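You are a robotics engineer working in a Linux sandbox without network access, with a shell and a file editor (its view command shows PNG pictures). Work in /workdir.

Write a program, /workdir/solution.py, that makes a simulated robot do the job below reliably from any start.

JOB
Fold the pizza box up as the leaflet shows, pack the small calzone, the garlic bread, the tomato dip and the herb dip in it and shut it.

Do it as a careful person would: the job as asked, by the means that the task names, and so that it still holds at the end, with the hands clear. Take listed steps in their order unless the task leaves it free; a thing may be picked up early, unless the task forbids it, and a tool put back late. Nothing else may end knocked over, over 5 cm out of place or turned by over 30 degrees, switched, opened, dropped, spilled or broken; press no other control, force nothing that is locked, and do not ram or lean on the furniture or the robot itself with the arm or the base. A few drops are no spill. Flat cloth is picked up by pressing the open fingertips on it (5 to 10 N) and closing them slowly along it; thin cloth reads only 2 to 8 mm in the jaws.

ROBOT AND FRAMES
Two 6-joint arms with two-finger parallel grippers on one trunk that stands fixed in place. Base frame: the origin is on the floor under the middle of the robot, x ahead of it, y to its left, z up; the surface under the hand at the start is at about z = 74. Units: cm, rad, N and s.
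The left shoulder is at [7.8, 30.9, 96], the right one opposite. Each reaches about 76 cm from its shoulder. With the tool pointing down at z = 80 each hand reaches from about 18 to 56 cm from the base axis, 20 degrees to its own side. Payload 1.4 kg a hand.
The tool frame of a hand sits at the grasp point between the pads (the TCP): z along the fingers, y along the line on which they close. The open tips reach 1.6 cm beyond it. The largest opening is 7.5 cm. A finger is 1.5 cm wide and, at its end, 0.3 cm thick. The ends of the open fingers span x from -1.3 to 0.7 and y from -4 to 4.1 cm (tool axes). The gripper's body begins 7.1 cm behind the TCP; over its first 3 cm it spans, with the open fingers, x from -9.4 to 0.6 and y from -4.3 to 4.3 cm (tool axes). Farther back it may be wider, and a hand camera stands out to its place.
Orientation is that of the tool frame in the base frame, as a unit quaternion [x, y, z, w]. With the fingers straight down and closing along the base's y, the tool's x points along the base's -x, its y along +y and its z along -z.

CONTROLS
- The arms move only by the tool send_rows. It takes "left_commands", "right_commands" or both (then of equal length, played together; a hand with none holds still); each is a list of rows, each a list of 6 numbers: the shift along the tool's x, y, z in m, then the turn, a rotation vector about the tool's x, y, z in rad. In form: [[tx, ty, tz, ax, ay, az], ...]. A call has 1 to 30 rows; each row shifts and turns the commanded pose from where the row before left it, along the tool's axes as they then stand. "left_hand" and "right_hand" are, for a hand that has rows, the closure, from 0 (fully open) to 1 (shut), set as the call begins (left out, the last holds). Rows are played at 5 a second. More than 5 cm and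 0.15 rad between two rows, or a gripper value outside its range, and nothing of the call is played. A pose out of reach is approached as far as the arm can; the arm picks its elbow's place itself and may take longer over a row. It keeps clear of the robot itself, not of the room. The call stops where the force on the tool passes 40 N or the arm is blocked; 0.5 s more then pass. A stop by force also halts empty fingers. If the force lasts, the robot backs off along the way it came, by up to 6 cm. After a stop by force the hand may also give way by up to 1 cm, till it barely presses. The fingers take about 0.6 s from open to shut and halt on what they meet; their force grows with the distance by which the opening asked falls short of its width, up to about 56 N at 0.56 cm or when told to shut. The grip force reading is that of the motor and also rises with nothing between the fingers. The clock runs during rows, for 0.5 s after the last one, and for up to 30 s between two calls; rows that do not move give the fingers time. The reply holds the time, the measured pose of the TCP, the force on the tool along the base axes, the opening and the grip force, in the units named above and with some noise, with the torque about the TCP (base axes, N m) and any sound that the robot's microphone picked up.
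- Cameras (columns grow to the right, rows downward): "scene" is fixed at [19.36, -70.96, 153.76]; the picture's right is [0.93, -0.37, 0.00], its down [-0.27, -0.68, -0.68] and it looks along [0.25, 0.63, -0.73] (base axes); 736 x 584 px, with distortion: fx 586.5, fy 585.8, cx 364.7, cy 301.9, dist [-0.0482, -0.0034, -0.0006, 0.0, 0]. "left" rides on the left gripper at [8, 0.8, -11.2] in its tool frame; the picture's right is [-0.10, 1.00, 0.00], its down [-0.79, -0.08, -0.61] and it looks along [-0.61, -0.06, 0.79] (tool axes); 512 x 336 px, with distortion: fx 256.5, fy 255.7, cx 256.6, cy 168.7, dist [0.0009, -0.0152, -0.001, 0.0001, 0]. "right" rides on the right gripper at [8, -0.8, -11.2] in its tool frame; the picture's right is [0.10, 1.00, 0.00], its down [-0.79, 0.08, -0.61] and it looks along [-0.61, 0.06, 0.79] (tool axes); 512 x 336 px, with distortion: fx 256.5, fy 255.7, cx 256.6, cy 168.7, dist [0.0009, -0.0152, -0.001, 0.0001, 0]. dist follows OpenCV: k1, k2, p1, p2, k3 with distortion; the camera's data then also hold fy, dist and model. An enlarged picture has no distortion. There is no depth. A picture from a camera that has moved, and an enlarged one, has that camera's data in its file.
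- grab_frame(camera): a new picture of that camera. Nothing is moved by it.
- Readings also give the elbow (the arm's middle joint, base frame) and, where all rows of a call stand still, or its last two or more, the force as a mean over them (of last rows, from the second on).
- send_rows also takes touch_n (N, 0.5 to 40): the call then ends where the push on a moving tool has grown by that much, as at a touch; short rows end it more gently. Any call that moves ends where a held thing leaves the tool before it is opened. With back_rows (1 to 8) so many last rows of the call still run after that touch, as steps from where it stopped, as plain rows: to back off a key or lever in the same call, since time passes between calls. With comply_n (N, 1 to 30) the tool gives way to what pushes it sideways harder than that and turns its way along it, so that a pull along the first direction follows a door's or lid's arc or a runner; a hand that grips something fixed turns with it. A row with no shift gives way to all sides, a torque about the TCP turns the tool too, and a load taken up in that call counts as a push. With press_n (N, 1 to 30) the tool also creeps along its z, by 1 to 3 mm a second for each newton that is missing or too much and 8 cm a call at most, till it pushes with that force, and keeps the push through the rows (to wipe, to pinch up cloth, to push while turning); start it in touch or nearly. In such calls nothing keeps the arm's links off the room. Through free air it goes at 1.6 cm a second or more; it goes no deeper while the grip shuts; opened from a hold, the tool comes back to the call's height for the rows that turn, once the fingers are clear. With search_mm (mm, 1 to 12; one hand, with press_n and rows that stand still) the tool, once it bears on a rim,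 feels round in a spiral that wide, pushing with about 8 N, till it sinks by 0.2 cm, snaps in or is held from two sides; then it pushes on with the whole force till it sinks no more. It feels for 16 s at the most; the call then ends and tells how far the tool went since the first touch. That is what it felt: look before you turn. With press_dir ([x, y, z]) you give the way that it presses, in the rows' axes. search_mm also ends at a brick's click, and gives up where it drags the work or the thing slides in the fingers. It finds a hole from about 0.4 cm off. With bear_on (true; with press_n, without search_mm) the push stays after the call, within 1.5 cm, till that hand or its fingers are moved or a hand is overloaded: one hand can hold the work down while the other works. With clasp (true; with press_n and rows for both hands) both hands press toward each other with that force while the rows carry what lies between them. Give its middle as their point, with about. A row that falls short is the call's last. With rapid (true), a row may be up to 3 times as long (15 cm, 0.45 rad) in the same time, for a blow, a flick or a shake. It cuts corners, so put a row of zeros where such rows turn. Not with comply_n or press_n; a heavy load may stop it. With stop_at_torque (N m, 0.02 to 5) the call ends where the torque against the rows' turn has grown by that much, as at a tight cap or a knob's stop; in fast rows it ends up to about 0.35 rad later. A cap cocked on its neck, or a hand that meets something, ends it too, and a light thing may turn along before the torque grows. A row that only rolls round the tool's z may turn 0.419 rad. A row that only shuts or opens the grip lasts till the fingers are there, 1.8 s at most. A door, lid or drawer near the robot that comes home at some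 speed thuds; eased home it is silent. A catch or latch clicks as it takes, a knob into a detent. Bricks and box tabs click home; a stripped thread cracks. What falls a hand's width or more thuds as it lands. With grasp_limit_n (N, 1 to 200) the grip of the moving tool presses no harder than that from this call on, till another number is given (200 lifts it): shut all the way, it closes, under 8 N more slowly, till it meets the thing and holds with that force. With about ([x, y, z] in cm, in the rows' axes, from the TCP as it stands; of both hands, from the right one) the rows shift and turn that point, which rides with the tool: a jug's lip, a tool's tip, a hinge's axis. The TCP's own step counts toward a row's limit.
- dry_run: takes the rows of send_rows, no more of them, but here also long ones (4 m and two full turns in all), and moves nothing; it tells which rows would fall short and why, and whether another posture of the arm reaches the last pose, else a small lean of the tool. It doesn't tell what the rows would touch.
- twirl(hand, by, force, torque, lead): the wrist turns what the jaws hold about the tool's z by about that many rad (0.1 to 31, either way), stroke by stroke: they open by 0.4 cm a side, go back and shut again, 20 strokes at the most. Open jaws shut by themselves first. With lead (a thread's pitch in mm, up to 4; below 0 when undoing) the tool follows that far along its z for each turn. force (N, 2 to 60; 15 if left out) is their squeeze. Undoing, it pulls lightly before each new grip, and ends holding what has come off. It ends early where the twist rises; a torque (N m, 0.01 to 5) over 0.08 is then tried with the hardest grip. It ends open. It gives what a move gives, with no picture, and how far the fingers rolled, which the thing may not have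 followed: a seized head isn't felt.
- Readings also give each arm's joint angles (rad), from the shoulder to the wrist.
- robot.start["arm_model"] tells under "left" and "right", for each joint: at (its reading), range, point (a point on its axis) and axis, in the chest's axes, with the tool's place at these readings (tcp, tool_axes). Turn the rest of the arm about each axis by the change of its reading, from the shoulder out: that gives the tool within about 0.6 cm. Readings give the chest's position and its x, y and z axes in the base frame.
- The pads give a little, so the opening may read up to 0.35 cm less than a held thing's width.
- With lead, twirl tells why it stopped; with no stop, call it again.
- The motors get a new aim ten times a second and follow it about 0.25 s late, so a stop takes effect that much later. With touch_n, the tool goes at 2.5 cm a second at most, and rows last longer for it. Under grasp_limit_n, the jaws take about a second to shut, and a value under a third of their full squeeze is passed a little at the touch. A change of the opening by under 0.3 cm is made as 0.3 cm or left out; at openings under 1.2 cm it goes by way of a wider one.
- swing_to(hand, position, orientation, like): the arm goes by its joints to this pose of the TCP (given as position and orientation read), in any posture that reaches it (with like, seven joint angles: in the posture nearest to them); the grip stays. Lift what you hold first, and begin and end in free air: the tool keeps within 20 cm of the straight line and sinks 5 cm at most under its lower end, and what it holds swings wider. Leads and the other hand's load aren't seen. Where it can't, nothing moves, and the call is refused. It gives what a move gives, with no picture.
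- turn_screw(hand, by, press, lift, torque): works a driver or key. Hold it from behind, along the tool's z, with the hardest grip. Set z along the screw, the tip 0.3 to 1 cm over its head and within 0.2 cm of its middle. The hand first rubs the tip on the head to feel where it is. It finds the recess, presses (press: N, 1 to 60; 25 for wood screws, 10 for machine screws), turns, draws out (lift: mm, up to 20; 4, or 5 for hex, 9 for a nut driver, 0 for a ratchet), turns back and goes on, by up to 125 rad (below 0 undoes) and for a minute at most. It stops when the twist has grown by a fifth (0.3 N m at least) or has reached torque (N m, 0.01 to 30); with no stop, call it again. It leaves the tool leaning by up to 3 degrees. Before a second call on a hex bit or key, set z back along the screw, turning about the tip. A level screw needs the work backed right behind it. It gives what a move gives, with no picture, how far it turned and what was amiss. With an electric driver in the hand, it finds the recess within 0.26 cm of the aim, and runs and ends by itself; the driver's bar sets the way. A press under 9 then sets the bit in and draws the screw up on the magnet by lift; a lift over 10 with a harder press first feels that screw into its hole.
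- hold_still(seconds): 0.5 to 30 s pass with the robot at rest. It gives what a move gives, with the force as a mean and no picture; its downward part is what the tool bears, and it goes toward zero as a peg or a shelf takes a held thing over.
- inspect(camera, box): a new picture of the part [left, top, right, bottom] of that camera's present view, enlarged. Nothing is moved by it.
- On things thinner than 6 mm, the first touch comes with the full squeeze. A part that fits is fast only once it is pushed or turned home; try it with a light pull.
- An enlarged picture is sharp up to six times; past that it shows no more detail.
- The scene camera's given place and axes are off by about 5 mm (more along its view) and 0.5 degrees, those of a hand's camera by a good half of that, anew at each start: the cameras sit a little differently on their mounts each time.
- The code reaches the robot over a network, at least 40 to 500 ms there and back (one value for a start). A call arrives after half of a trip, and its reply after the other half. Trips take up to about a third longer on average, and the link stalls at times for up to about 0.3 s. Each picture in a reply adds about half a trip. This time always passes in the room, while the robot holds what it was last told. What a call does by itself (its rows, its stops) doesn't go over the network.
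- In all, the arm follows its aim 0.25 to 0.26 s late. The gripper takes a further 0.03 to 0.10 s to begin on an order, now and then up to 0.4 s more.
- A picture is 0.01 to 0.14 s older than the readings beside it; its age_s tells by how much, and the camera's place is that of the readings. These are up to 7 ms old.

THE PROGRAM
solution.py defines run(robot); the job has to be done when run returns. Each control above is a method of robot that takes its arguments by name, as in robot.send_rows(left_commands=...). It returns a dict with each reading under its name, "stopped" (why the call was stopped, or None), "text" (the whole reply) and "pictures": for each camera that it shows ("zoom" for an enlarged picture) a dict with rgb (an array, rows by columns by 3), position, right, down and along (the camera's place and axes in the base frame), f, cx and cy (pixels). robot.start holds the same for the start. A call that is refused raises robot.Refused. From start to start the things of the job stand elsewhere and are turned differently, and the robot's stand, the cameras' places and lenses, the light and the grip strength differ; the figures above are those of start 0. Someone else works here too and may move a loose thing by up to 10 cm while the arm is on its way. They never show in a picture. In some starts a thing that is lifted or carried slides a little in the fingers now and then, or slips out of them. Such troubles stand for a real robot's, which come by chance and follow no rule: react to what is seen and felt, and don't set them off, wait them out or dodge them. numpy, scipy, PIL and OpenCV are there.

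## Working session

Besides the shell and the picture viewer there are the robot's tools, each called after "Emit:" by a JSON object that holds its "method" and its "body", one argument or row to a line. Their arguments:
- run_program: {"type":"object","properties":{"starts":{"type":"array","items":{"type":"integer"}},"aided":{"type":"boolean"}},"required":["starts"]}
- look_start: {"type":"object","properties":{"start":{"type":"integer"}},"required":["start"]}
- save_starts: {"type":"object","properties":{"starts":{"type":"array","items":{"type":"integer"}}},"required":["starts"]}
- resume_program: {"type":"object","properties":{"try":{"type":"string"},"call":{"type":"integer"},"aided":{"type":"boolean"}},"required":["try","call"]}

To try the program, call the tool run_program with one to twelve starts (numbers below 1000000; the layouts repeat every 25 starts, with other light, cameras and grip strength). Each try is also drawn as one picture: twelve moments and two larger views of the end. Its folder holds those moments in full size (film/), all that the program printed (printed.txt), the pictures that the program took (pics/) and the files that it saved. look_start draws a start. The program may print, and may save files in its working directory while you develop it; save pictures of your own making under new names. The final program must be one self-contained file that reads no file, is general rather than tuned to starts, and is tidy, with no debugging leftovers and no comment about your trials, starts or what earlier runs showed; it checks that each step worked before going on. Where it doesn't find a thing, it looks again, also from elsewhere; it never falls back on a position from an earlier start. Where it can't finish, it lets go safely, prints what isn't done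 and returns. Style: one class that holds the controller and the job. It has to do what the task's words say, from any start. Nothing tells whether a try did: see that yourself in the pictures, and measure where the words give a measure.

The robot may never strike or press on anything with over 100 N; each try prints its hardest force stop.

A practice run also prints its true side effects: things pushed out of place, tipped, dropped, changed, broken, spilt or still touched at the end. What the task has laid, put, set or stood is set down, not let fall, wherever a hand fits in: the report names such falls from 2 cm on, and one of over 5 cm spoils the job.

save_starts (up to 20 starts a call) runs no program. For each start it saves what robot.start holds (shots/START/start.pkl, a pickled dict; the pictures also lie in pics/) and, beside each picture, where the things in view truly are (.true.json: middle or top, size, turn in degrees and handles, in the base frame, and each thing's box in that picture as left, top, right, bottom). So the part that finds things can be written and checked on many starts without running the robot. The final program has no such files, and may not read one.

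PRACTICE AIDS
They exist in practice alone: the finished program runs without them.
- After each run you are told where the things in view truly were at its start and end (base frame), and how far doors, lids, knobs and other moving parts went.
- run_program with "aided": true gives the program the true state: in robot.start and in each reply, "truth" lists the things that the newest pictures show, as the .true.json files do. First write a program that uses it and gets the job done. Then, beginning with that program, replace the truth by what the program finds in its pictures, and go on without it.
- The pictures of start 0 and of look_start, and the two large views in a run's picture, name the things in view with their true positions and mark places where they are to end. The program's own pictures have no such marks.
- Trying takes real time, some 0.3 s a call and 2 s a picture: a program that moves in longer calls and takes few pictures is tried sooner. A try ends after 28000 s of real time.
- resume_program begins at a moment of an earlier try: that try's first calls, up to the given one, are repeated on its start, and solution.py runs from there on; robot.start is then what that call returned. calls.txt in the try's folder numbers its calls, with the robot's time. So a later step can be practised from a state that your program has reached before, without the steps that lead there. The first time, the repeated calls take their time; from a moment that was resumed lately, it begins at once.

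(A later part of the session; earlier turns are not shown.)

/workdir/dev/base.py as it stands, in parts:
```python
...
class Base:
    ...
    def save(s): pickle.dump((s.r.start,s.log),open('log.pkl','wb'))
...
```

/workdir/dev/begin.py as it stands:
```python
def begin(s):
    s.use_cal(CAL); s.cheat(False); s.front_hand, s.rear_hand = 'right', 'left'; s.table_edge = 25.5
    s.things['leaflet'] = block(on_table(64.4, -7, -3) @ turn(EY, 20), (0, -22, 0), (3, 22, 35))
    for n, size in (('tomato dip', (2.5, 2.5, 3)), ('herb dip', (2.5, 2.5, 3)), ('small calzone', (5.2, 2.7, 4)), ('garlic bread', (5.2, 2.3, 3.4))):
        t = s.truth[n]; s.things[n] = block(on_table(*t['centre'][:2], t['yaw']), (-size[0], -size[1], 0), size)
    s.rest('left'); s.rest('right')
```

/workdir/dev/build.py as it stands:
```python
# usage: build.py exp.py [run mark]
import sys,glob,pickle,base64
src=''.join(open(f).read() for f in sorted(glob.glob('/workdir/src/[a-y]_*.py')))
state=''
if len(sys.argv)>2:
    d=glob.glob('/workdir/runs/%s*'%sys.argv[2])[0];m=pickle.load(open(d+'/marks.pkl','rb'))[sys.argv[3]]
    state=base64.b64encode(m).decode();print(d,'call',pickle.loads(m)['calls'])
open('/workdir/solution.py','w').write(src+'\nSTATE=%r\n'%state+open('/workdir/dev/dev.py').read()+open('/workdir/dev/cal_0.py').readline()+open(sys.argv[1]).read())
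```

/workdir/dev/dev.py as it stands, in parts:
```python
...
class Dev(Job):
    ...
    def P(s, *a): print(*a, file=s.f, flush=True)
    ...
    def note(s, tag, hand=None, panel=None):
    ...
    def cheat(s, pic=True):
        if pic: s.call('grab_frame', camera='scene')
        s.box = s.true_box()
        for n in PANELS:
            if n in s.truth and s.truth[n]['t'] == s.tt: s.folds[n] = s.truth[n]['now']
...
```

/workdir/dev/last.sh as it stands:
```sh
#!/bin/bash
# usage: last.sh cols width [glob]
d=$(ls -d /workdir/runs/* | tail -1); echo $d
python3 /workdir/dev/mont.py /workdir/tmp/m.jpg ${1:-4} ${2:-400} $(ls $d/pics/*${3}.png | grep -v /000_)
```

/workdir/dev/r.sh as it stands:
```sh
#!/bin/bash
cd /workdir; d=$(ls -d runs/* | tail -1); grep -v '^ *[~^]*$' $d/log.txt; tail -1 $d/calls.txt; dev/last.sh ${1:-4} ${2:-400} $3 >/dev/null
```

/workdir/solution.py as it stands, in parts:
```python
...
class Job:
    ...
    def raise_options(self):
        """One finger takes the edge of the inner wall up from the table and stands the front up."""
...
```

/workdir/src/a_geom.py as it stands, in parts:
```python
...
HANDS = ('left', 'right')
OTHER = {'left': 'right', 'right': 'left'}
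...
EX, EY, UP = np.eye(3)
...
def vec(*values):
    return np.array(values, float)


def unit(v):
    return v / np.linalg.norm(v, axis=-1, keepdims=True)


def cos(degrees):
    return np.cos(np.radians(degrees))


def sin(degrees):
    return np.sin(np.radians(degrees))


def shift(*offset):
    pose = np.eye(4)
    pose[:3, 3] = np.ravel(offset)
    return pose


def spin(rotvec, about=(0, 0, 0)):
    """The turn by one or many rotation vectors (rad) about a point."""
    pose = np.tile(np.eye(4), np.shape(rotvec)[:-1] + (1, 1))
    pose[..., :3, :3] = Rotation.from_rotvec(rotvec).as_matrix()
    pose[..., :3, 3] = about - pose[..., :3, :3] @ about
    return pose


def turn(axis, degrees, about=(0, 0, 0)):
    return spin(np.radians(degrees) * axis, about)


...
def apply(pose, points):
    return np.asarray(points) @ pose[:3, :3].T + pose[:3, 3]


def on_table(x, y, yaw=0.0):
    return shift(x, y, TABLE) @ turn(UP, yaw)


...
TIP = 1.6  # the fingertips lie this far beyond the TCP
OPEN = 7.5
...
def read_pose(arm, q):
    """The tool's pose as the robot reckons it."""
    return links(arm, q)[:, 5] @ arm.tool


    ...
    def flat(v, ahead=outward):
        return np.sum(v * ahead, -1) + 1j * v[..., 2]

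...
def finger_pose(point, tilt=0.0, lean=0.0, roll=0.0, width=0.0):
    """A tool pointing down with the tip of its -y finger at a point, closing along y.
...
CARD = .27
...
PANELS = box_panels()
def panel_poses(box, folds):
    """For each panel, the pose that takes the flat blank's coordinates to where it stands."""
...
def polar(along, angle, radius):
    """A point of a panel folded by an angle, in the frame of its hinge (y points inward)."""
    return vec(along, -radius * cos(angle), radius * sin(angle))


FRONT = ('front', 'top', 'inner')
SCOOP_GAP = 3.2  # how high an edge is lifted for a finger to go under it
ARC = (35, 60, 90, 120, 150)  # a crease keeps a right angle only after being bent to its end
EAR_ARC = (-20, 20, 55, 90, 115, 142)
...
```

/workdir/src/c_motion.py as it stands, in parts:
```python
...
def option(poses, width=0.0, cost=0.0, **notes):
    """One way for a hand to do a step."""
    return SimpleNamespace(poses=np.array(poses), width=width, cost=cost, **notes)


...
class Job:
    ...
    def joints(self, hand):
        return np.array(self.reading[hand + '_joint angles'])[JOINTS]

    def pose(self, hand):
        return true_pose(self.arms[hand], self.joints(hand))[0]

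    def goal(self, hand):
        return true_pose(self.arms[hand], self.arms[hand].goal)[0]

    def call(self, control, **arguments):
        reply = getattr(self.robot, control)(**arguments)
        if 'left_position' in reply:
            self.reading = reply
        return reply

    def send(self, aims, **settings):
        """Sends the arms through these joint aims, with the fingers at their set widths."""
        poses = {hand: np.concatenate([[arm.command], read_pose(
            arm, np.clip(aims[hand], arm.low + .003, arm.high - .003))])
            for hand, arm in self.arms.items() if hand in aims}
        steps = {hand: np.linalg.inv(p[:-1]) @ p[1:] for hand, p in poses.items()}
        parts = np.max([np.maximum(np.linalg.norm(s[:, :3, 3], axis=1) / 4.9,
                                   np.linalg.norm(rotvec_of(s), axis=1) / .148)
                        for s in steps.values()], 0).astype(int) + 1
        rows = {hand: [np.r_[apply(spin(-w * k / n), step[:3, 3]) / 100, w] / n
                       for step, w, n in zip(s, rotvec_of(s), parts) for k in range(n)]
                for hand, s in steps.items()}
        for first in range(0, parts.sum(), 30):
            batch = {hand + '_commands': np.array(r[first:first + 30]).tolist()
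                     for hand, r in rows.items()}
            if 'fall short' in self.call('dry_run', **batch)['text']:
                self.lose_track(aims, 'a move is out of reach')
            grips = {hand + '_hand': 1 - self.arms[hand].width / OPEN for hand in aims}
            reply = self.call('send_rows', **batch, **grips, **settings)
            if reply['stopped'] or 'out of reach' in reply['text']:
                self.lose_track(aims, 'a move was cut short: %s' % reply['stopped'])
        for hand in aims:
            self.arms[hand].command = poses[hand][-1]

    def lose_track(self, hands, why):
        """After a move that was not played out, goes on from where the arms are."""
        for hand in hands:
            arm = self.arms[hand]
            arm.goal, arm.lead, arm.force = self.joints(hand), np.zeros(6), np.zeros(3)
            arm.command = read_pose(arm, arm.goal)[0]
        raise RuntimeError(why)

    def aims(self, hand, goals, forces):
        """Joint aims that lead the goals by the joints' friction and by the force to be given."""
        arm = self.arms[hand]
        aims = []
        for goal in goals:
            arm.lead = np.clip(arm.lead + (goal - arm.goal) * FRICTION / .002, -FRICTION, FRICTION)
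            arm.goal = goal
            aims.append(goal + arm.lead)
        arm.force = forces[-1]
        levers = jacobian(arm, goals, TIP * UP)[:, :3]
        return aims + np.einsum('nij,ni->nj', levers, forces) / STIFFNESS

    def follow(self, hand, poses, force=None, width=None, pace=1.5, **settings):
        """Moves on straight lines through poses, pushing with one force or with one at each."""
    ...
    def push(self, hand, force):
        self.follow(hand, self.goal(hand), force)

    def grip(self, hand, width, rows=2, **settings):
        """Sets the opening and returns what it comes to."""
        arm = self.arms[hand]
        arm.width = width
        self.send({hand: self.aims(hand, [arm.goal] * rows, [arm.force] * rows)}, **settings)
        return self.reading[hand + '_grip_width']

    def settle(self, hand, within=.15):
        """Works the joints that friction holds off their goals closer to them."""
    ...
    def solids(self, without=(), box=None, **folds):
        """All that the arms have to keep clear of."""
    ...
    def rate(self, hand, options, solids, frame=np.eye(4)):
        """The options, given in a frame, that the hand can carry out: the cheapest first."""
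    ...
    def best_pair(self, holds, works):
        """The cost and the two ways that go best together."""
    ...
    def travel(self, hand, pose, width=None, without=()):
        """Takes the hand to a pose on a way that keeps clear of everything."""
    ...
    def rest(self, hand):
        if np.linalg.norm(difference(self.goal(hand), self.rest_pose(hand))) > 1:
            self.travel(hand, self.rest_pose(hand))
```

```bash
cd /workdir && python3 - <<'E'
s=open('src/c_motion.py').read()
a=s.index("        for first in range(0, parts.sum(), 30):"); b=s.index("    def aims(")
s=s[:a]+'''        for first in range(0, parts.sum(), 30):
            batch = {hand + '_commands': np.array(r[first:first + 30]).tolist()
                     for hand, r in rows.items()}
            if 'fall short' in self.call('dry_run', **batch)['text']:
                self.break_off(aims, 'a move is out of reach')
            grips = {hand + '_hand': 1 - self.arms[hand].width / OPEN for hand in aims}
            reply = self.call('send_rows', **batch, **grips, **settings)
            cut_short = reply['stopped'] or 'out of reach' in reply['text']
            for hand in aims:
                arm = self.arms[hand]
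                for row in rows[hand][first:first + 30]:
                    arm.command = arm.command @ shift(100 * row[:3]) @ spin(row[3:])
                if cut_short:
                    arm.command = read_pose(arm, self.joints(hand))[0]
            if cut_short:
                self.break_off(aims, 'a move was cut short')

    def break_off(self, hands, why):
        """After a move that was not played out, goes on from where the arms are."""
        for hand in hands:
            arm = self.arms[hand]
            arm.goal, arm.lead, arm.force = self.joints(hand), np.zeros(6), np.zeros(3)
        raise RuntimeError(why)

'''+s[b:]
open('src/c_motion.py','w').write(s)
E
cp src/e_steps.py dev/old_steps.py
cat > src/e_steps.py <<'E'

    # ------------------------------------------------------------ ways of holding and folding

    def hinge(self, name):
        """The frame of a panel's crease, in the frame of the box."""
        return panel_poses(np.eye(4), self.folds)[PANELS[name].parent] @ PANELS[name].hinge

    @staticmethod
    def press_options(points):
        """Both open fingertips set down on the card."""
        return [option([shift(x, y, z + .55 * abs(sin(lean))) @ turn(UP, yaw) @ finger_pose(0, lean=lean)
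                        for z in (3, CARD)], OPEN, lean ** 2 / 1500)
                for (x, y), yaw, lean in itertools.product(points, range(0, 360, 30), range(-36, 37, 12))]

    def fold_options(self, name, places, length=None):
        """One open finger lifts a flat panel by its edge, then gets behind it and folds it over."""
        hinge, length = self.hinge(name), length or PANELS[name].length
        options = []
        for along, tilt, lean, roll in itertools.product(places, (4, 10), range(-30, 31, 10), (0, 180)):
            low = .55 * abs(sin(lean)) * UP
            outside = vec(along, -length - .5, 0) + low
            way = [outside + 3 * UP, outside]
            way += [polar(along, a, length) + low for a in LIFT]
            way += [outside + (length * sin(LIFT[-1]) + 1) * UP, outside + UP / 3]
            way += [polar(along, a, length) - (DEPTH * UP if a < 90 else polar(0, a, DEPTH)) for a in ARC]
            way += [polar(along, 100, length - DEPTH), polar(along, 60, length - DEPTH), polar(along, 75, length + 2)]
            options.append(option([hinge @ finger_pose(p, tilt, lean, roll, OPEN) for p in way], OPEN,
                                  lean ** 2 / 600 + (10 - tilt) / 20, lean=lean, tilt=tilt, along=along))
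        return options

    def choose(self, what, holds, works):
        cost, hold, work = self.best_pair(holds, works)
        if cost > 25:
            raise RuntimeError('the arms cannot get at ' + what)
        return hold, work

    def press(self, way, newtons=16):
        self.travel(way.hand, way.poses[0], way.width)
        self.follow(way.hand, way.poses[1], pace=.7)
        self.push(way.hand, -newtons * UP)

    def lift_off(self, way):
        self.push(way.hand, 0)
        self.follow(way.hand, shift(0, 0, 3) @ self.goal(way.hand))

    # ------------------------------------------------------------ the steps

    def slide(self, target, points):
        move = np.linalg.inv(self.box) @ target
        options = self.press_options(points)
        for way in options:
            way.poses = np.concatenate([way.poses, move @ way.poses[1:]])
        ways = [way for hand in HANDS for way in self.rate(hand, options, self.solids(PANELS), self.box)]
        way = min(ways, key=lambda way: way.cost)
        self.rest(OTHER[way.hand])
        self.press(way, 6)
        self.note('pressed', way.hand)
        drag = 3 * unit(way.poses[2, :3, 3] - way.poses[1, :3, 3]) - 6 * UP
        self.push(way.hand, drag)
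        self.follow(way.hand, way.poses[2], pace=.8)
        self.note('slid', way.hand)
        self.lift_off(way)
        self.box = target

    def fold(self, name, work):
        hand, axes = work.hand, (self.box @ self.hinge(name))[:3, :3]
        over, planted, at_edge = work.poses[:3]
        lift, again, arc, away = np.split(work.poses[3:], np.cumsum([len(LIFT) - 1, 2, len(ARC)]))
        self.travel(hand, over, OPEN)
        self.follow(hand, shift(0, 0, .9) @ planted)
        self.settle(hand)
        self.follow(hand, planted, -3 * UP, pace=.3)
        self.call('grab_frame', camera=hand)
        self.note('planted', hand)
        self.follow(hand, at_edge, axes @ (0, 6, -3), pace=.15)
        self.note('edge', hand)
        self.follow(hand, lift[0], axes @ (0, 6, 1), pace=.7)
        self.note('lift', hand)
        self.follow(hand, lift[1:], axes @ (0, 6, 0), pace=.7)
        self.note('lift', hand)
        self.follow(hand, again, 0)
        self.settle(hand, .3)
        self.note('again', hand)
        forces = [axes @ (0, 5.5, 0 if a < 90 else 7 * cos(a)) for a in ARC]
        self.follow(hand, arc[:3], forces[:3], pace=.7)
        self.note('arc', hand)
        self.follow(hand, arc[3:], forces[3:], pace=1)
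        self.note('over', hand)
        self.follow(hand, away, 0)
        self.note('away', hand)
        self.folds[name] = 80
E
python3 - <<'E'
s=open('/workdir/src/a_geom.py').read()
s=s.replace("SCOOP_GAP = 3.2  # how high an edge is lifted for a finger to go under it\nARC = (35, 60, 90, 120, 150)","LIFT = (0, 25, 50)\nDEPTH = 1.4\nARC = (22, 45, 68, 90, 120, 150)")
open('/workdir/src/a_geom.py','w').write(s)
E
cat dev/begin.py > dev/x4.py; cat >> dev/x4.py <<'E'
def slide(s):
    s.slide(on_table(39, -11, 0), [(0, 5), (0, -3), (0, 22)]); s.cheat(); s.note('seen')
def one(s, name, points, places, hands=HANDS):
    best = min((s.best_pair(s.rate(OTHER[h], s.press_options(points), s.solids(), s.box), s.rate(h, s.fold_options(name, places), s.solids([name, PANELS[name].parent]), s.box)) for h in hands), key=lambda b: b[0])
    cost, hold, work = best
    if cost > 25: s.P('cannot', name, cost); return
    s.P('---', name, work.hand, 'cost %.1f' % cost, work.along, work.tilt, work.lean, 'hold', apply(np.linalg.inv(s.box) @ hold.poses[1], TIP * UP).round(0))
    s.rest(work.hand); s.press(hold); s.fold(name, work); s.lift_off(hold); s.cheat()
BASE = list(itertools.product((-3, 0, 3), (-6, 0, 6))); LID = list(itertools.product((-3, 0, 3), (19, 24, 30)))
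def t1(s): one(s, 'right side', BASE, (-6, 0, 6))
def t2(s): one(s, 'left side', BASE, (-6, 0, 6))
def t3(s): one(s, 'right wing', LID, (-4, 0, 4))
def t4(s): one(s, 'left wing', LID, (-4, 0, 4))
def t5(s): one(s, 'flap', LID, (-3, 0, 3))
STEPS = [begin, slide, t1, t2, t3, t4, t5]
E
python3 dev/build.py dev/x4.py
```

```text
(no output)
```

Emit:
{"method": "run_program", "body": {
  "starts": [0],
  "aided": true
}}

```text
start 0: the program ran to its end; ended at 226 s after 235 calls; force stops 0; side effects: none; picture: runs/022_start0/film.png
truly, at the start (base frame, cm): pizza box middle [47.5, -14.2, 74.1], turned -1.0 degrees; small calzone middle [54.0, 33.8, 76.5], turned 142.0 degrees; pizza box inside top [47.5, -14.0, 74.3], turned -1.0 degrees; garlic bread middle [43.7, 42.0, 76.2], turned 142.0 degrees; tomato dip middle [33.7, -41.8, 75.5], turned -107.0 degrees; herb dip middle [56.1, -43.2, 75.5], turned 125.0 degrees; serving board middle [49.4, 37.6, 74.5], turned 52.0 degrees; pizza box left side middle [35.4, -13.9, 74.1], turned to 0.0 degrees (shut 90.0, open 0.0); pizza box left front ear middle [35.1, -26.7, 74.1], turned to -0.0 degrees (shut 90.0, open 0.0); pizza box left back ear middle [35.7, -1.3, 74.1], turned to 0.0 degrees (shut 90.0, open 0.0); pizza box lid flap middle [48.4, 22.2, 74.1], turned to 0.0 degrees (shut 90.0, open 0.0); pizza box front wall middle [47.2, -26.8, 74.1], turned to -0.0 degrees (shut 90.0, open 0.0); pizza box back wall middle [47.8, -1.6, 74.1], turned to -0.0 degrees (shut 90.0, open 0.0); pizza box wall top middle [47.1, -29.6, 74.1], turned to -0.0 degrees (shut 90.0, open 0.0); pizza box inner wall middle [47.1, -32.4, 74.1], turned to 0.0 degrees (shut 90.0, open 0.0); pizza box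 left lid wing middle [37.0, 11.1, 74.1], turned to 0.0 degrees (shut 90.0, open 0.0)
truly, at the end (base frame, cm): pizza box middle [43.3, -11.1, 74.2], turned 8.0 degrees; small calzone middle [54.0, 33.8, 76.5], turned 142.0 degrees; pizza box inside top [43.3, -11.0, 74.3], turned 8.0 degrees; garlic bread middle [43.7, 42.0, 76.2], turned 142.0 degrees; tomato dip middle [33.7, -41.8, 75.5], turned -107.0 degrees; herb dip middle [56.1, -43.2, 75.5], turned 125.0 degrees; pizza box back wall middle [41.5, 1.4, 74.2], turned to -0.0 degrees (shut 90.0, open 0.0); pizza box lid middle [39.8, 13.4, 74.1], turned to 0.0 degrees (shut 90.0, open 0.0); pizza box lid flap middle [38.2, 24.9, 74.2], turned to 0.1 degrees (shut 90.0, open 0.0); pizza box left lid wing middle [28.8, 12.1, 74.2], turned to 0.1 degrees (shut 90.0, open 0.0); pizza box left back ear middle [29.6, -0.4, 74.2], turned to 0.0 degrees (shut 90.0, open 0.0); pizza box right lid wing middle [50.8, 15.3, 74.2], turned to 0.7 degrees (shut 90.0, open 0.0); pizza box right back ear middle [53.5, 3.0, 74.2], turned to 0.0 degrees (shut 90.0, open 0.0); serving board middle [49.4, 37.6, 74.5], turned 52.0 degrees; pizza box left side middle [31.3, -12.8, 74.2], turned to 0.0 degrees (shut 90.0, open 0.0); pizza box right side middle [55.3, -9.4, 74.2], turned to 0.0 degrees (shut 90.0, open 0.0)
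truly, parts that move: pizza box left side turns from 90 (shut) to 0 (open) degrees: 0 at the start, 0 to 0 on the way, 0 at the end; pizza box left front ear turns from 90 (shut) to 0 (open) degrees: -0 at the start, -0 to -0 on the way, 0 at the end; pizza box left back ear turns from 90 (shut) to 0 (open) degrees: 0 at the start, 0 to 0 on the way, 0 at the end; pizza box lid flap turns from 90 (shut) to 0 (open) degrees: 0 at the start, 0 to 0.1 on the way, 0.1 at the end; pizza box front wall turns from 90 (shut) to 0 (open) degrees: -0 at the start, -0 to -0 on the way, 0 at the end; pizza box back wall turns from 90 (shut) to 0 (open) degrees: -0 at the start, -0 to -0 on the way, -0 at the end; pizza box wall top turns from 90 (shut) to 0 (open) degrees: -0 at the start, -0 to -0 on the way, -0 at the end; pizza box inner wall turns from 90 (shut) to 0 (open) degrees: 0 at the start, 0 to 0 on the way, -0 at the end
```

```bash
cd /workdir && dev/r.sh
```

```text
== begin: call 4, 6 s
pressed l [-0.3 21.9 -0. ] e [-0.3 -0.1 -0.3] F [ 0. 2. 10.] w7.49 pb=[47.5, -14.2, 74.2]/-1/0
slid l [-9. 25.2 0.3] e [0. 0.2 0. ] F [ 5. -1. 6.] w7.49 pb=[43.1, -11.4, 74.2]/6/0
seen pb=[42.9, -11.3, 74.2]/6/0
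== slide: call 19, 20 s
--- right side right cost 3.3 -6 4 -10 hold [-3.  6.  0.]
planted r [10.9 -6. 0.5] e [-0.4 0. -0. ] F [-1. -1. 5.] w7.49 pb=[42.9, -11.3, 74.1]/6/0
edge r [10. -5.8 0.6] e [-0.7 0.2 0.1] F [ 4. -1. 4.] w7.49
lift r [ 5.5 -5.8 1.7] e [-4.8 0.2 -0.8] F [ 4. -0. -1.] w7.49
lift r [ 4.3 -5.8 3.3] e [-4.7 0.2 -1. ] F [ 4. 1. -1.] w7.49
again r [11.4 -6. 0.8] e [ 0.1 -0. -0. ] F [-4. 0. -0.] w7.49
arc r [ 3.7 -6.2 2.4] e [-4. -0.2 -1.1] F [ 3. -0. -0.] w7.49 pb=[42.7, -11.5, 74.1]/5/0
over r [-1.7 -6.2 1.3] e [-4.6 -0.2 -0.8] F [ 2. -2. 5.] w7.49
away r [ 7.7 -6.1 6.4] e [-0. -0.1 -0.6] F [ 1. 1. -0.] w7.49
== t1: call 63, 62 s
--- left side right cost 0.6 6 10 10 hold [3. 6. 0.]
planted r [-12.4 -6. 0.6] e [-1.1 -0. -0.3] F [ 0. -3. 13.] w7.49
edge r [-12. -6.2 0.5] e [-1.2 -0.2 -0.3] F [-8. -2. 9.] w7.49
lift r [-4.7 -5.8 5.6] e [5.6 0.2 2.7] F [-0. 0. -0.] w7.49
lift r [-3.8 -6. 6.9] e [5.3 0. 2.3] F [-0. 0. -1.] w7.49
again r [-11.3 -5.8 1.3] e [0. 0.2 0.1] F [-1. -1. -1.] w7.49
arc r [-2.9 -6. 5.6] e [4.8 0. 1.7] F [-2. 0. 0.] w7.49
over r [ 0. -6.4 2.6] e [ 3. -0.4 0.1] F [-3. 1. 1.] w7.49
away r [-7.1 -6.4 7.6] e [ 0.6 -0.4 0.1] F [-0. 0. -2.] w7.49
== t2: call 101, 103 s
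--- right wing left cost 1.5 4 10 20 hold [-3. 19.  0.]
planted l [ 9.8 30.4 0.7] e [-0.3 0.1 -0.3] F [1. 0. 9.] w7.49 pb=[42.7, -11.5, 74.2]/5/0
edge l [ 9.4 30.2 1. ] e [-0.2 -0.1 -0. ] F [ 7. -1. 4.] w7.49
lift l [ 9. 30.4 1.8] e [-0.2 0.1 -0.9] F [10. 1. -3.] w7.49 pb=[42.9, -11.4, 74.2]/6/0 rw=8
lift l [ 2.9 30.9 3.7] e [-5.3 0.6 -0.4] F [ 3. -0. -0.] w7.49 rw=0
again l [10.4 30.2 1.4] e [ 0.3 -0.1 0. ] F [-1. 1. -1.] w7.49
arc l [ 3.2 31. 2.4] e [-3.8 0.7 -0.8] F [ 3. -1. -1.] w7.49 pb=[43.3, -11.1, 74.2]/8/0 rw=1
over l [-1.3 31.5 1.9] e [-4.5 1.2 -0.3] F [3. 2. 4.] w7.49
away l [ 7.2 30.1 6.5] e [ 0.2 -0.2 -0.2] F [-0. 0. -1.] w7.49
== t3: call 147, 144 s
--- left wing left cost 2.5 -4 10 -20 hold [ 3. 19.  0.]
planted l [-11.6 30.8 0.2] e [-1.5 0.5 -0.7] F [-3. 5. 10.] w7.49
edge l [-9.9 30.7 0.5] e [-0.3 0.4 -0.5] F [-7. 1. 5.] w7.49
lift l [-4.1 29.3 5.5] e [ 5.1 -1. 2.8] F [ 0. -1. -0.] w7.49
lift l [-3.3 29.7 6.4] e [ 4.9 -0.6 2.3] F [-1. -1. -3.] w7.49
again l [-10. 30.4 1.2] e [ 0.1 0.1 -0.1] F [-1. 1. -2.] w7.49
arc l [-2.6 29.6 5.4] e [ 4.4 -0.7 2.2] F [-1. -1. -1.] w7.49
over l [-0.5 31. 2.1] e [ 2.7 0.7 -0.1] F [-1. 0. 0.] w7.49
away l [-6.4 30.7 6.8] e [0.7 0.4 0.1] F [-0. 1. -1.] w7.49
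== t4: call 189, 185 s
--- flap left cost 1.3 -3 10 0 hold [-3. 19.  0.]
planted l [ 3. 35.6 0.6] e [ 0. 0.2 -0.2] F [ 1. 1. 10.] w7.49
edge l [ 3. 34.8 0.7] e [-0. -0.1 -0.1] F [-2. 6. 6.] w7.49
lift l [ 3. 33.2 2.5] e [ 0. -1.3 -0.1] F [-0. 1. -1.] w7.49
lift l [ 3.3 30.5 4.5] e [ 0.3 -2.9 0.5] F [-0. 0. -1.] w7.49
again l [ 2.9 35.3 1. ] e [-0.1 -0.1 -0.1] F [ 2. -2. -0.] w7.49
arc l [ 3.1 30.3 3.8] e [ 0.1 -1.9 0.5] F [-0. -0. -1.] w7.49
over l [ 2.9 26.2 1.3] e [-0.1 -2. -0.9] F [-2. 2. 1.] w7.49
away l [ 3.1 31.8 6.9] e [ 0.1 -0.5 0.1] F [ 0. -0. -1.] w7.49
== t5: call 235, 226 s
235 225.9 s grab_frame
```

```bash
cd /workdir
cat dev/begin.py > dev/x3.py; cat >> dev/x3.py <<'E'
def hold(s):
    h = s.rate('left', s.press_options([(0, 4)]), s.solids(), s.box)[0]; s.press(h, 14); s.hold = h
def series(s):
    hand='right'; hinge = s.box @ s.hinge('front'); R = hinge[:3, :3]; L = 10.22
    def N(tag):
        a = np.cumsum([s.truth[n]['now'] for n in FRONT]); z = sin(a) @ (4.87, .7, 4.65)
        p = apply(np.linalg.inv(hinge) @ s.pose(hand), vec(0, -3.75, TIP))
        s.P(tag, 'edge z %.2f tip z %.2f depth %.2f y %.2f' % (z, p[2], z - p[2], p[1] + cos(a) @ (4.87, .7, 4.65)), (R.T @ s.reading[hand + '_wrist_force']).round(0))
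    first = True
    for tilt, steps in ((15, [(2.5, 35, 0), (2.5, 35, 0), (2.5, 48, 0), (2.5, 48, 0)]),
                        (15, [(2.5, 15, 25), (2.5, 35, 25), (2.5, 35, -10), (2.5, 35, 25)]),
                        (25, [(2.5, 25, -20), (2.5, 25, 20), (2.5, 25, -20), (2.5, 25, 20)]),
                        (35, [(2.5, 35, 0)]),
                        (15, [(3.2, 15, 0), (4, 15, 0), (4.8, 15, 0), (5.6, 15, 0), (6.4, 15, 0)])):
        P = lambda y, z, t=tilt, l=0: hinge @ finger_pose(vec(0, y - L, z), t, l, 0, OPEN)
        if first: s.travel(hand, P(-.5, 3), OPEN)
        s.follow(hand, P(-.5, .9), 0); s.settle(hand)
        s.follow(hand, P(-.5, 0), -3 * UP, pace=.3)
        if first: s.call('grab_frame', camera=hand); first = False
        s.P('--', tilt)
        s.follow(hand, P(0, 0), R @ (0, 5, -3), pace=.15); N('edge')
        s.follow(hand, P(.3, 2.5), R @ (0, 5, 0), pace=.7); N('up')
        for z, t, l in steps:
            s.follow(hand, P(L - np.sqrt(L * L - z * z), z, t, l), pace=.9); N('%s %s %s' % (z, t, l))
        s.follow(hand, [s.goal(hand), P(-1.5, 2.5)], 0); s.note('')
        s.follow(hand, [P(1, 2), P(1, 0), P(1, 2)], 0)
STEPS = [begin, hold, series]
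E
python3 dev/build.py dev/x3.py
```

```text
(no output)
```

Emit:
{"method": "run_program", "body": {
  "starts": [0],
  "aided": true
}}

```text
start 0: the program ran to its end; ended at 115 s after 125 calls; force stops 0; side effects: pz box is still touched; picture: runs/023_start0/film.png
truly, at the start (base frame, cm): pizza box middle [47.5, -14.2, 74.1], turned -1.0 degrees; small calzone middle [54.0, 33.8, 76.5], turned 142.0 degrees; pizza box inside top [47.5, -14.0, 74.3], turned -1.0 degrees; garlic bread middle [43.7, 42.0, 76.2], turned 142.0 degrees; tomato dip middle [33.7, -41.8, 75.5], turned -107.0 degrees; herb dip middle [56.1, -43.2, 75.5], turned 125.0 degrees; serving board middle [49.4, 37.6, 74.5], turned 52.0 degrees; pizza box left side middle [35.4, -13.9, 74.1], turned to 0.0 degrees (shut 90.0, open 0.0); pizza box left front ear middle [35.1, -26.7, 74.1], turned to -0.0 degrees (shut 90.0, open 0.0); pizza box left back ear middle [35.7, -1.3, 74.1], turned to 0.0 degrees (shut 90.0, open 0.0); pizza box lid flap middle [48.4, 22.2, 74.1], turned to 0.0 degrees (shut 90.0, open 0.0); pizza box front wall middle [47.2, -26.8, 74.1], turned to -0.0 degrees (shut 90.0, open 0.0); pizza box back wall middle [47.8, -1.6, 74.1], turned to -0.0 degrees (shut 90.0, open 0.0); pizza box wall top middle [47.1, -29.6, 74.1], turned to -0.0 degrees (shut 90.0, open 0.0); pizza box inner wall middle [47.1, -32.4, 74.1], turned to 0.0 degrees (shut 90.0, open 0.0); pizza box left lid wing middle [37.0, 11.1, 74.1], turned to 0.0 degrees (shut 90.0, open 0.0)
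truly, at the end (base frame, cm): pizza box middle [47.6, -14.2, 74.1], turned -1.0 degrees; small calzone middle [54.0, 33.8, 76.5], turned 142.0 degrees; pizza box inside top [47.6, -14.0, 74.3], turned -1.0 degrees; garlic bread middle [43.7, 42.0, 76.2], turned 142.0 degrees; tomato dip middle [33.7, -41.8, 75.5], turned -107.0 degrees; herb dip middle [56.1, -43.2, 75.5], turned 125.0 degrees; pizza box wall top middle [47.2, -29.6, 74.8], turned to -1.4 degrees (shut 90.0, open 0.0); pizza box inner wall middle [47.2, -32.3, 75.0], turned to -1.0 degrees (shut 90.0, open 0.0); pizza box front wall middle [47.3, -26.8, 74.4], turned to 6.8 degrees (shut 90.0, open 0.0); pizza box back wall middle [47.9, -1.6, 74.1], turned to 0.0 degrees (shut 90.0, open 0.0); pizza box left side middle [35.5, -13.9, 74.2], turned to 0.0 degrees (shut 90.0, open 0.0); pizza box right front ear middle [59.4, -27.2, 74.2], turned to 0.0 degrees (shut 90.0, open 0.0); pizza box left front ear middle [35.2, -26.6, 74.2], turned to 0.0 degrees (shut 90.0, open 0.0); pizza box right side middle [59.7, -14.5, 74.2], turned to 0.0 degrees (shut 90.0, open 0.0); pizza box right back ear middle [60.0, -1.9, 74.2], turned to 0.0 degrees (shut 90.0, open 0.0); pizza box lid middle [48.2, 10.5, 74.1], turned to -0.0 degrees (shut 90.0, open 0.0)
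truly, parts that move: pizza box left side turns from 90 (shut) to 0 (open) degrees: 0 at the start, 0 to 0 on the way, 0 at the end; pizza box left front ear turns from 90 (shut) to 0 (open) degrees: -0 at the start, -0 to -0 on the way, 0 at the end; pizza box left back ear turns from 90 (shut) to 0 (open) degrees: 0 at the start, 0 to 0 on the way, 0 at the end; pizza box lid flap turns from 90 (shut) to 0 (open) degrees: 0 at the start, 0 to 0 on the way, 0 at the end; pizza box front wall turns from 90 (shut) to 0 (open) degrees: -0 at the start, -0 to 28.8 on the way, 6.8 at the end; pizza box back wall turns from 90 (shut) to 0 (open) degrees: -0 at the start, -0 to -0 on the way, 0 at the end; pizza box wall top turns from 90 (shut) to 0 (open) degrees: -0 at the start, -1.4 to 9.5 on the way, -1.4 at the end; pizza box inner wall turns from 90 (shut) to 0 (open) degrees: 0 at the start, -1 to 8.3 on the way, -1 at the end
```

```bash
cd /workdir && dev/r.sh
```

```text
== begin: call 4, 6 s
== hold: call 10, 14 s
-- 15
edge edge z 0.00 tip z -0.08 depth 0.08 y -0.01 [ 2. -6.  3.]
up edge z 2.14 tip z 2.18 depth -0.04 y 0.49 [-0. -5. -2.]
2.5 35 0 edge z 0.09 tip z 3.00 depth -2.91 y 2.75 [-4.  2.  1.]
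2.5 35 0 edge z 0.09 tip z 3.08 depth -2.99 y 2.82 [-3.  2. -0.]
2.5 48 0 edge z 0.09 tip z 3.19 depth -3.10 y 2.37 [-4.  2.  1.]
2.5 48 0 edge z 0.09 tip z 3.26 depth -3.17 y 2.49 [-3.  1.  1.]
 pb=[47.5, -14.2, 74.1]/-1/0 in=1
-- 15
edge edge z 0.09 tip z -0.13 depth 0.22 y -0.06 [ 2. -5.  5.]
up edge z 2.05 tip z 1.98 depth 0.07 y 0.41 [ 0. -4. -2.]
2.5 15 25 edge z 0.10 tip z 4.36 depth -4.26 y 2.77 [ 4. -0. -1.]
2.5 35 25 edge z 0.10 tip z 4.37 depth -4.26 y 1.66 [-1.  0.  0.]
2.5 35 -10 edge z 0.10 tip z 2.44 depth -2.34 y 3.01 [ 3. -1.  0.]
2.5 35 25 edge z 0.10 tip z 4.23 depth -4.13 y 1.61 [-2.  0.  1.]
 pb=[47.6, -14.2, 74.1]/-1/0 to=1
-- 25
edge edge z 0.10 tip z -0.04 depth 0.14 y 0.50 [ 1. -7.  3.]
up edge z 2.15 tip z 2.18 depth -0.03 y 0.46 [-0. -4. -1.]
2.5 25 -20 edge z 0.10 tip z 2.20 depth -2.11 y 3.09 [ 2. -1. -1.]
2.5 25 20 edge z 0.10 tip z 0.30 depth -0.21 y 2.80 [ 2. -0.  0.]
2.5 25 -20 edge z -0.01 tip z 2.41 depth -2.42 y 3.11 [ 2. -0. -0.]
2.5 25 20 edge z 0.00 tip z 0.23 depth -0.23 y 2.61 [-0. -0.  1.]
 to=0 in=0
-- 35
edge edge z 0.00 tip z 0.04 depth -0.04 y 0.47 [ 3. -6.  3.]
up edge z 0.30 tip z 2.67 depth -2.37 y 3.02 [ 0. -1. -1.]
2.5 35 0 edge z 0.30 tip z 2.69 depth -2.39 y 3.08 [ 1.  1. -1.]
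 fr=1 to=1 in=1
-- 15
edge edge z 0.18 tip z -0.09 depth 0.28 y -0.32 [ 3. -6.  5.]
up edge z 2.17 tip z 1.99 depth 0.18 y 0.45 [ 1. -3. -2.]
3.2 15 0 edge z 2.74 tip z 2.60 depth 0.14 y 0.46 [ 0. -3. -1.]
4 15 0 edge z 3.57 tip z 3.43 depth 0.14 y 0.48 [ 1. -4. -1.]
4.8 15 0 edge z 4.17 tip z 4.01 depth 0.16 y 0.43 [ 0. -4. -2.]
5.6 15 0 edge z 5.20 tip z 5.06 depth 0.13 y 0.43 [ 1. -3. -2.]
6.4 15 0 edge z 6.14 tip z 6.06 depth 0.09 y 0.42 [-1. -3. -2.]
 fr=7 to=0 in=0
== series: call 125, 115 s
125 114.6 s send_rows
```

```bash
cd /workdir
python3 - <<'E'
s=open('src/e_steps.py').read()
a=s.index("    def fold_options("); b=s.index("    def choose(")
s=s[:a]+'''    def raise_options(self, name, length):
        """One finger takes a flat end of the blank up by its edge, and the hand closes on it."""
        hinge = self.hinge(name)
        options = []
        for along, lean, last, roll in itertools.product((0,), range(-30, 31, 10), (5, 15), (0, 180)):
            low = .55 * abs(sin(lean)) * UP
            outside = vec(along, -length - .6, 0) + low
            way = [outside + 5 * UP, outside] + [polar(along, a, length) + low for a in LIFT]
            poses = [finger_pose(p, 15, lean, roll, GAP) for p in way]
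            poses.append(finger_pose(polar(along, 90 - last, length - 3), last, lean, roll))
            options.append(option(hinge @ poses, GAP, lean ** 2 / 300 + abs(last - 15) / 20))
        return options

    def tip_options(self, wall, length, name):
        """The hand holds the blank by an upright end and tips it over a panel that stays flat."""
        hinge, crease = self.hinge(wall), self.hinge(name)
        options = []
        for lean, angle, roll in itertools.product(range(-50, 51, 5), (50, 60, 70), (0, 180)):
            grasp = hinge @ finger_pose(polar(0, self.folds[wall], length - 3), 90 - self.folds[wall], lean, roll)
            options.append(option([turn(crease[:3, 0], a, crease[:3, 3]) @ grasp for a in np.linspace(0, angle, 5)],
                                  cost=(70 - angle) / 10, lean=lean, angle=angle))
        return options

    def fold_options(self, name, places):
        """One open finger gets behind a half raised panel and folds it over."""
        hinge, length = self.hinge(name), PANELS[name].length
        options = []
        for along, tilt, lean, roll in itertools.product(places, (0, 8, 16, 24), range(-30, 31, 10), (0, 180)):
            outside = vec(along, -length - .6, .7 + .55 * abs(sin(lean)))
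            way = [outside + 4 * UP, outside]
            way += [polar(along, a, length) - (DEPTH * UP if a < 90 else polar(0, a, DEPTH)) for a in ARC]
            way += [polar(along, 100, length - DEPTH), polar(along, 60, length - DEPTH), polar(along, 75, length + 2)]
            options.append(option([hinge @ finger_pose(p, tilt, lean, roll, OPEN) for p in way], OPEN,
                                  lean ** 2 / 900 + (24 - tilt) / 16, lean=lean, tilt=tilt, along=along))
        return options

'''+s[b:]
a=s.index("    def slide(")
s=s[:a]+'''    def take_up(self, name, length, hand, points, chain):
        hold, work = self.choose(
            'the ' + name,
            self.rate(OTHER[hand], self.press_options(points), self.solids(), self.box),
            self.rate(hand, self.raise_options(name, length), self.solids(chain), self.box))
        self.rest(hand)
        self.press(hold)
        inward = (self.box @ self.hinge(name))[:3, 1]
        for attempt in range(6):
            self.travel(hand, work.poses[0], work.width)
            self.follow(hand, shift(0, 0, .9) @ work.poses[1])
            self.settle(hand)
            self.follow(hand, work.poses[1], -3 * UP, pace=.3)
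            if not attempt:
                self.call('grab_frame', camera=hand)
            self.follow(hand, work.poses[2], 5 * inward - 3 * UP, pace=.15)
            self.follow(hand, work.poses[3:-2], 5 * inward, pace=.8)
            self.note('lifted', hand)
            self.follow(hand, work.poses[-2:], 2 * inward)
            self.note('upright', hand)
            if self.grip(hand, 0, rows=3) > .1:
                break
            self.push(hand, 0)
            self.folds[name] = 20
        else:
            raise RuntimeError('the %s does not come up' % name)
        self.folds[name] = np.degrees(np.arccos(work.poses[-1, :3, 2] @ inward))
        self.push(hand, 0)
        self.lift_off(hold)
        self.note('pinched', hand)
        self.rest(hold.hand)

    def carry(self, hand, target):
        """Slides the box, which the hand holds by a wall, to another place."""
        grasp = np.linalg.inv(self.box) @ self.pose(hand)
        self.follow(hand, target @ grasp, 0, pace=1)
        self.settle(hand, .3)
        self.box = target

    def tip_over(self, hand, wall, length, name):
        ways = self.rate(hand, self.tip_options(wall, length, name), self.solids(PANELS), self.box)
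        way = next(way for way in ways if way.poses[0, :3, 1] @ self.goal(hand)[:3, 1] > 0)
        self.P('tip', name, way.lean, way.angle, way.cost)
        self.grip(hand, 1.3)
        self.follow(hand, way.poses[0])
        self.settle(hand, .3)
        self.grip(hand, 0, rows=3)
        self.note('regrasped', hand)
        self.follow(hand, way.poses[1:], np.outer((0, 2, 4, 6), -UP))
        self.note('tipped', hand)
        self.call('grab_frame', camera='scene')
        self.follow(hand, way.poses[-2::-1], 0)
        self.note('back', hand)
        self.folds[name] = 30

    def fold(self, name, work):
        hand, axes = work.hand, (self.box @ self.hinge(name))[:3, :3]
        arc, away = work.poses[2:-3], work.poses[-3:]
        self.travel(hand, work.poses[0], OPEN)
        self.follow(hand, work.poses[1])
        self.settle(hand, .25)
        self.call('grab_frame', camera=hand)
        self.note('behind', hand)
        forces = [axes @ (0, y, z) for y, z in ARC_FORCE]
        self.follow(hand, arc[:3], forces[:3], pace=.7)
        self.note('arc', hand)
        self.follow(hand, arc[3:], forces[3:], pace=1)
        self.note('over', hand)
        self.follow(hand, away, 0)
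        self.note('away', hand)
        self.folds[name] = 80
'''
open('src/e_steps.py','w').write(s)
s=open('/workdir/src/a_geom.py').read()
s=s.replace("LIFT = (0, 25, 50)\nDEPTH = 1.4\nARC = (22, 45, 68, 90, 120, 150)","LIFT = (0, 14, 27, 40, 62)\nGAP = 5.0\nDEPTH = 1.4\nARC_FORCE = ((2, 0), (4, 1), (5, 1), (5.5, 0), (5.5, -3), (4.5, -5.5))\nARC = (30, 50, 70, 90, 120, 150)")
open('/workdir/src/a_geom.py','w').write(s)
E
cat dev/begin.py > dev/x4.py; cat >> dev/x4.py <<'E'
def front(s):
    s.take_up('front', 10.22, 'right', list(itertools.product((-3, 0, 3), (0, 4))), FRONT); s.cheat()
    s.carry('right', on_table(39, -11, 0)); s.cheat(); s.note('carried', 'right'); s.folds['front'] = 75
def tips(s):
    s.tip_over('right', 'front', 10.22, 'left side'); s.tip_over('right', 'front', 10.22, 'right side')
    s.grip('right', OPEN); s.follow('right', shift(0, 0, 5) @ s.goal('right')); s.rest('right'); s.cheat(); s.note('seen')
def one(s, name, points, places, hands=HANDS):
    best = min((s.best_pair(s.rate(OTHER[h], s.press_options(points), s.solids(), s.box), s.rate(h, s.fold_options(name, places), s.solids([name, PANELS[name].parent]), s.box)) for h in hands), key=lambda b: b[0])
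    cost, hold, work = best
    if cost > 25: s.P('cannot', name, cost); return
    s.P('---', name, work.hand, 'cost %.1f' % cost, work.along, work.tilt, work.lean, 'hold', apply(np.linalg.inv(s.box) @ hold.poses[1], TIP * UP).round(0))
    s.rest(work.hand); s.press(hold); s.fold(name, work); s.lift_off(hold); s.cheat()
BASE = list(itertools.product((-3, 0, 3), (-6, 0, 6))); LID = list(itertools.product((-3, 0, 3), (19, 24, 30)))
def t1(s): one(s, 'right side', BASE, (-6, 0, 6))
def t2(s): one(s, 'left side', BASE, (-6, 0, 6))
STEPS = [begin, front, tips, t1, t2]
E
python3 dev/build.py dev/x4.py
```

```text
(no output)
```

Emit:
{"method": "run_program", "body": {
  "starts": [0],
  "aided": true
}}

```text
start 0: the program ran to its end; ended at 117 s after 146 calls; force stops 0; side effects: pz box is still touched; picture: runs/024_start0/film.png
truly, at the start (base frame, cm): pizza box middle [47.5, -14.2, 74.1], turned -1.0 degrees; small calzone middle [54.0, 33.8, 76.5], turned 142.0 degrees; pizza box inside top [47.5, -14.0, 74.3], turned -1.0 degrees; garlic bread middle [43.7, 42.0, 76.2], turned 142.0 degrees; tomato dip middle [33.7, -41.8, 75.5], turned -107.0 degrees; herb dip middle [56.1, -43.2, 75.5], turned 125.0 degrees; serving board middle [49.4, 37.6, 74.5], turned 52.0 degrees; pizza box left side middle [35.4, -13.9, 74.1], turned to 0.0 degrees (shut 90.0, open 0.0); pizza box left front ear middle [35.1, -26.7, 74.1], turned to -0.0 degrees (shut 90.0, open 0.0); pizza box left back ear middle [35.7, -1.3, 74.1], turned to 0.0 degrees (shut 90.0, open 0.0); pizza box lid flap middle [48.4, 22.2, 74.1], turned to 0.0 degrees (shut 90.0, open 0.0); pizza box front wall middle [47.2, -26.8, 74.1], turned to -0.0 degrees (shut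 90.0, open 0.0); pizza box back wall middle [47.8, -1.6, 74.1], turned to -0.0 degrees (shut 90.0, open 0.0); pizza box wall top middle [47.1, -29.6, 74.1], turned to -0.0 degrees (shut 90.0, open 0.0); pizza box inner wall middle [47.1, -32.4, 74.1], turned to 0.0 degrees (shut 90.0, open 0.0); pizza box left lid wing middle [37.0, 11.1, 74.1], turned to 0.0 degrees (shut 90.0, open 0.0)
truly, at the end (base frame, cm): pizza box middle [47.5, -14.2, 74.1], turned -1.0 degrees; small calzone middle [54.0, 33.8, 76.5], turned 142.0 degrees; pizza box inside top [47.5, -14.0, 74.3], turned -1.0 degrees; garlic bread middle [43.7, 42.0, 76.2], turned 142.0 degrees; tomato dip middle [33.7, -41.8, 75.5], turned -107.0 degrees; herb dip middle [56.1, -43.2, 75.5], turned 125.0 degrees; pizza box front wall middle [47.2, -26.8, 74.2], turned to 0.1 degrees (shut 90.0, open 0.0); pizza box wall top middle [47.2, -29.6, 74.2], turned to -0.2 degrees (shut 90.0, open 0.0); pizza box left side middle [35.4, -13.9, 74.2], turned to 0.0 degrees (shut 90.0, open 0.0); pizza box back wall middle [47.8, -1.6, 74.1], turned to 0.0 degrees (shut 90.0, open 0.0); pizza box inner wall middle [47.1, -32.3, 74.2], turned to 0.1 degrees (shut 90.0, open 0.0); pizza box left front ear middle [35.1, -26.7, 74.2], turned to 0.0 degrees (shut 90.0, open 0.0); pizza box right front ear middle [59.3, -27.2, 74.2], turned to -0.0 degrees (shut 90.0, open 0.0); pizza box right side middle [59.6, -14.5, 74.2], turned to 0.0 degrees (shut 90.0, open 0.0); pizza box right back ear middle [59.9, -1.9, 74.2], turned to 0.0 degrees (shut 90.0, open 0.0); pizza box lid middle [48.1, 10.5, 74.1], turned to -0.0 degrees (shut 90.0, open 0.0)
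truly, parts that move: pizza box left side turns from 90 (shut) to 0 (open) degrees: 0 at the start, 0 to 0 on the way, 0 at the end; pizza box left front ear turns from 90 (shut) to 0 (open) degrees: -0 at the start, -0 to -0 on the way, 0 at the end; pizza box left back ear turns from 90 (shut) to 0 (open) degrees: 0 at the start, 0 to 0 on the way, 0 at the end; pizza box lid flap turns from 90 (shut) to 0 (open) degrees: 0 at the start, 0 to 0 on the way, 0 at the end; pizza box front wall turns from 90 (shut) to 0 (open) degrees: -0 at the start, -0 to 0.1 on the way, 0.1 at the end; pizza box back wall turns from 90 (shut) to 0 (open) degrees: -0 at the start, -0 to -0 on the way, 0 at the end; pizza box wall top turns from 90 (shut) to 0 (open) degrees: -0 at the start, -0.2 to 0.1 on the way, -0.2 at the end; pizza box inner wall turns from 90 (shut) to 0 (open) degrees: 0 at the start, 0 to 0.3 on the way, 0.1 at the end
```

```bash
cd /workdir && dev/r.sh
```

```text
== begin: call 4, 6 s
plan the front 25 8 hold 0.4 work 0.0 crowd -0.21
lifted r [ -0.2 -12.8 7.4] e [-0.2 2.8 0.1] F [ 0. -0. -1.] w4.99 pb=[47.5, -14.2, 74.1]/-1/0
upright r [ -0.5 -10.4 7.2] e [-0.5 1.7 0.1] F [-0. -1. 1.] w4.99
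lifted r [ -0.3 -13. 7.5] e [-0.3 2.6 0.2] F [-0. 0. -2.] w4.99
upright r [ -0.5 -10.3 7.4] e [-0.5 1.8 0.3] F [ 0. -0. 2.] w4.99
lifted r [ -0.3 -13.1 7.4] e [-0.3 2.5 0. ] F [ 0. -0. -1.] w4.99
upright r [ -0.5 -10.4 7.2] e [-0.5 1.6 0.1] F [ 1. -0. 1.] w4.99
lifted r [ -0.3 -13.1 7.3] e [-0.3 2.5 -0. ] F [ 1. -0. -1.] w5.03
upright r [ -0.5 -10.4 7.2] e [-0.5 1.6 0.1] F [ 1. -1. 1.] w5.03
lifted r [ -0.4 -12.9 7.3] e [-0.4 2.7 -0. ] F [-0. -0. -1.] w5.03
upright r [ -0.7 -10.3 7. ] e [-0.7 1.8 -0.1] F [-0. -0. 1.] w5.03
lifted r [ -0.3 -12.8 7.2] e [-0.3 2.8 -0.1] F [ 1. 0. -2.] w5.03
upright r [ -0.5 -10.4 6.9] e [-0.5 1.7 -0.2] F [ 0. -1. 1.] w5.03
Traceback (most recent call last):
  File "solution.py", line 804, in run
    if step.__name__ not in s.done: step(s); s.mark(step.__name__)
  File "solution.py", line 817, in front
    s.take_up('front', 10.22, 'right', list(itertools.product((-3, 0, 3), (0, 4))), FRONT); s.cheat()
  File "solution.py", line 684, in take_up
    raise RuntimeError('the %s does not come up' % name)
RuntimeError: the front does not come up
end
146 116.8 s grab_frame
```

```bash
cd /workdir && ls runs/024_start0/pics; sed -n 10,36p runs/024_start0/calls.txt | tr '\n' ';'; python3 - <<'E'
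from PIL import Image
import glob
f=sorted(glob.glob('/workdir/runs/024_start0/pics/*right.png'))[-1]
g=sorted(glob.glob('/workdir/runs/023_start0/pics/*right.png'))[-1]
a=Image.open(f);b=Image.open(g);m=Image.new('RGB',(1024,336));m.paste(a,(0,0));m.paste(b,(512,0));m.save('/workdir/tmp/a.jpg')
E
```

```text
000_left.json
000_left.png
000_right.json
000_right.png
000_scene.json
000_scene.png
029_right.json
029_right.png
164_scene.json
164_scene.png
10 13.5 s send_rows;11 13.7 s dry_run;12 16.2 s send_rows;13 16.4 s dry_run;14 17.7 s send_rows;15 17.8 s dry_run;16 18.7 s send_rows;17 18.9 s dry_run;18 19.8 s send_rows;19 19.9 s dry_run;20 20.8 s send_rows;21 21.0 s dry_run;22 21.8 s send_rows;23 22.0 s dry_run;24 23.2 s send_rows;25 23.4 s grab_frame;26 23.7 s dry_run;27 25.1 s send_rows;28 25.3 s dry_run;29 28.0 s send_rows;30 28.1 s dry_run;31 29.8 s send_rows;32 30.0 s dry_run;33 31.7 s send_rows;34 31.9 s dry_run;35 32.7 s send_rows;36 32.9 s dry_run;
```

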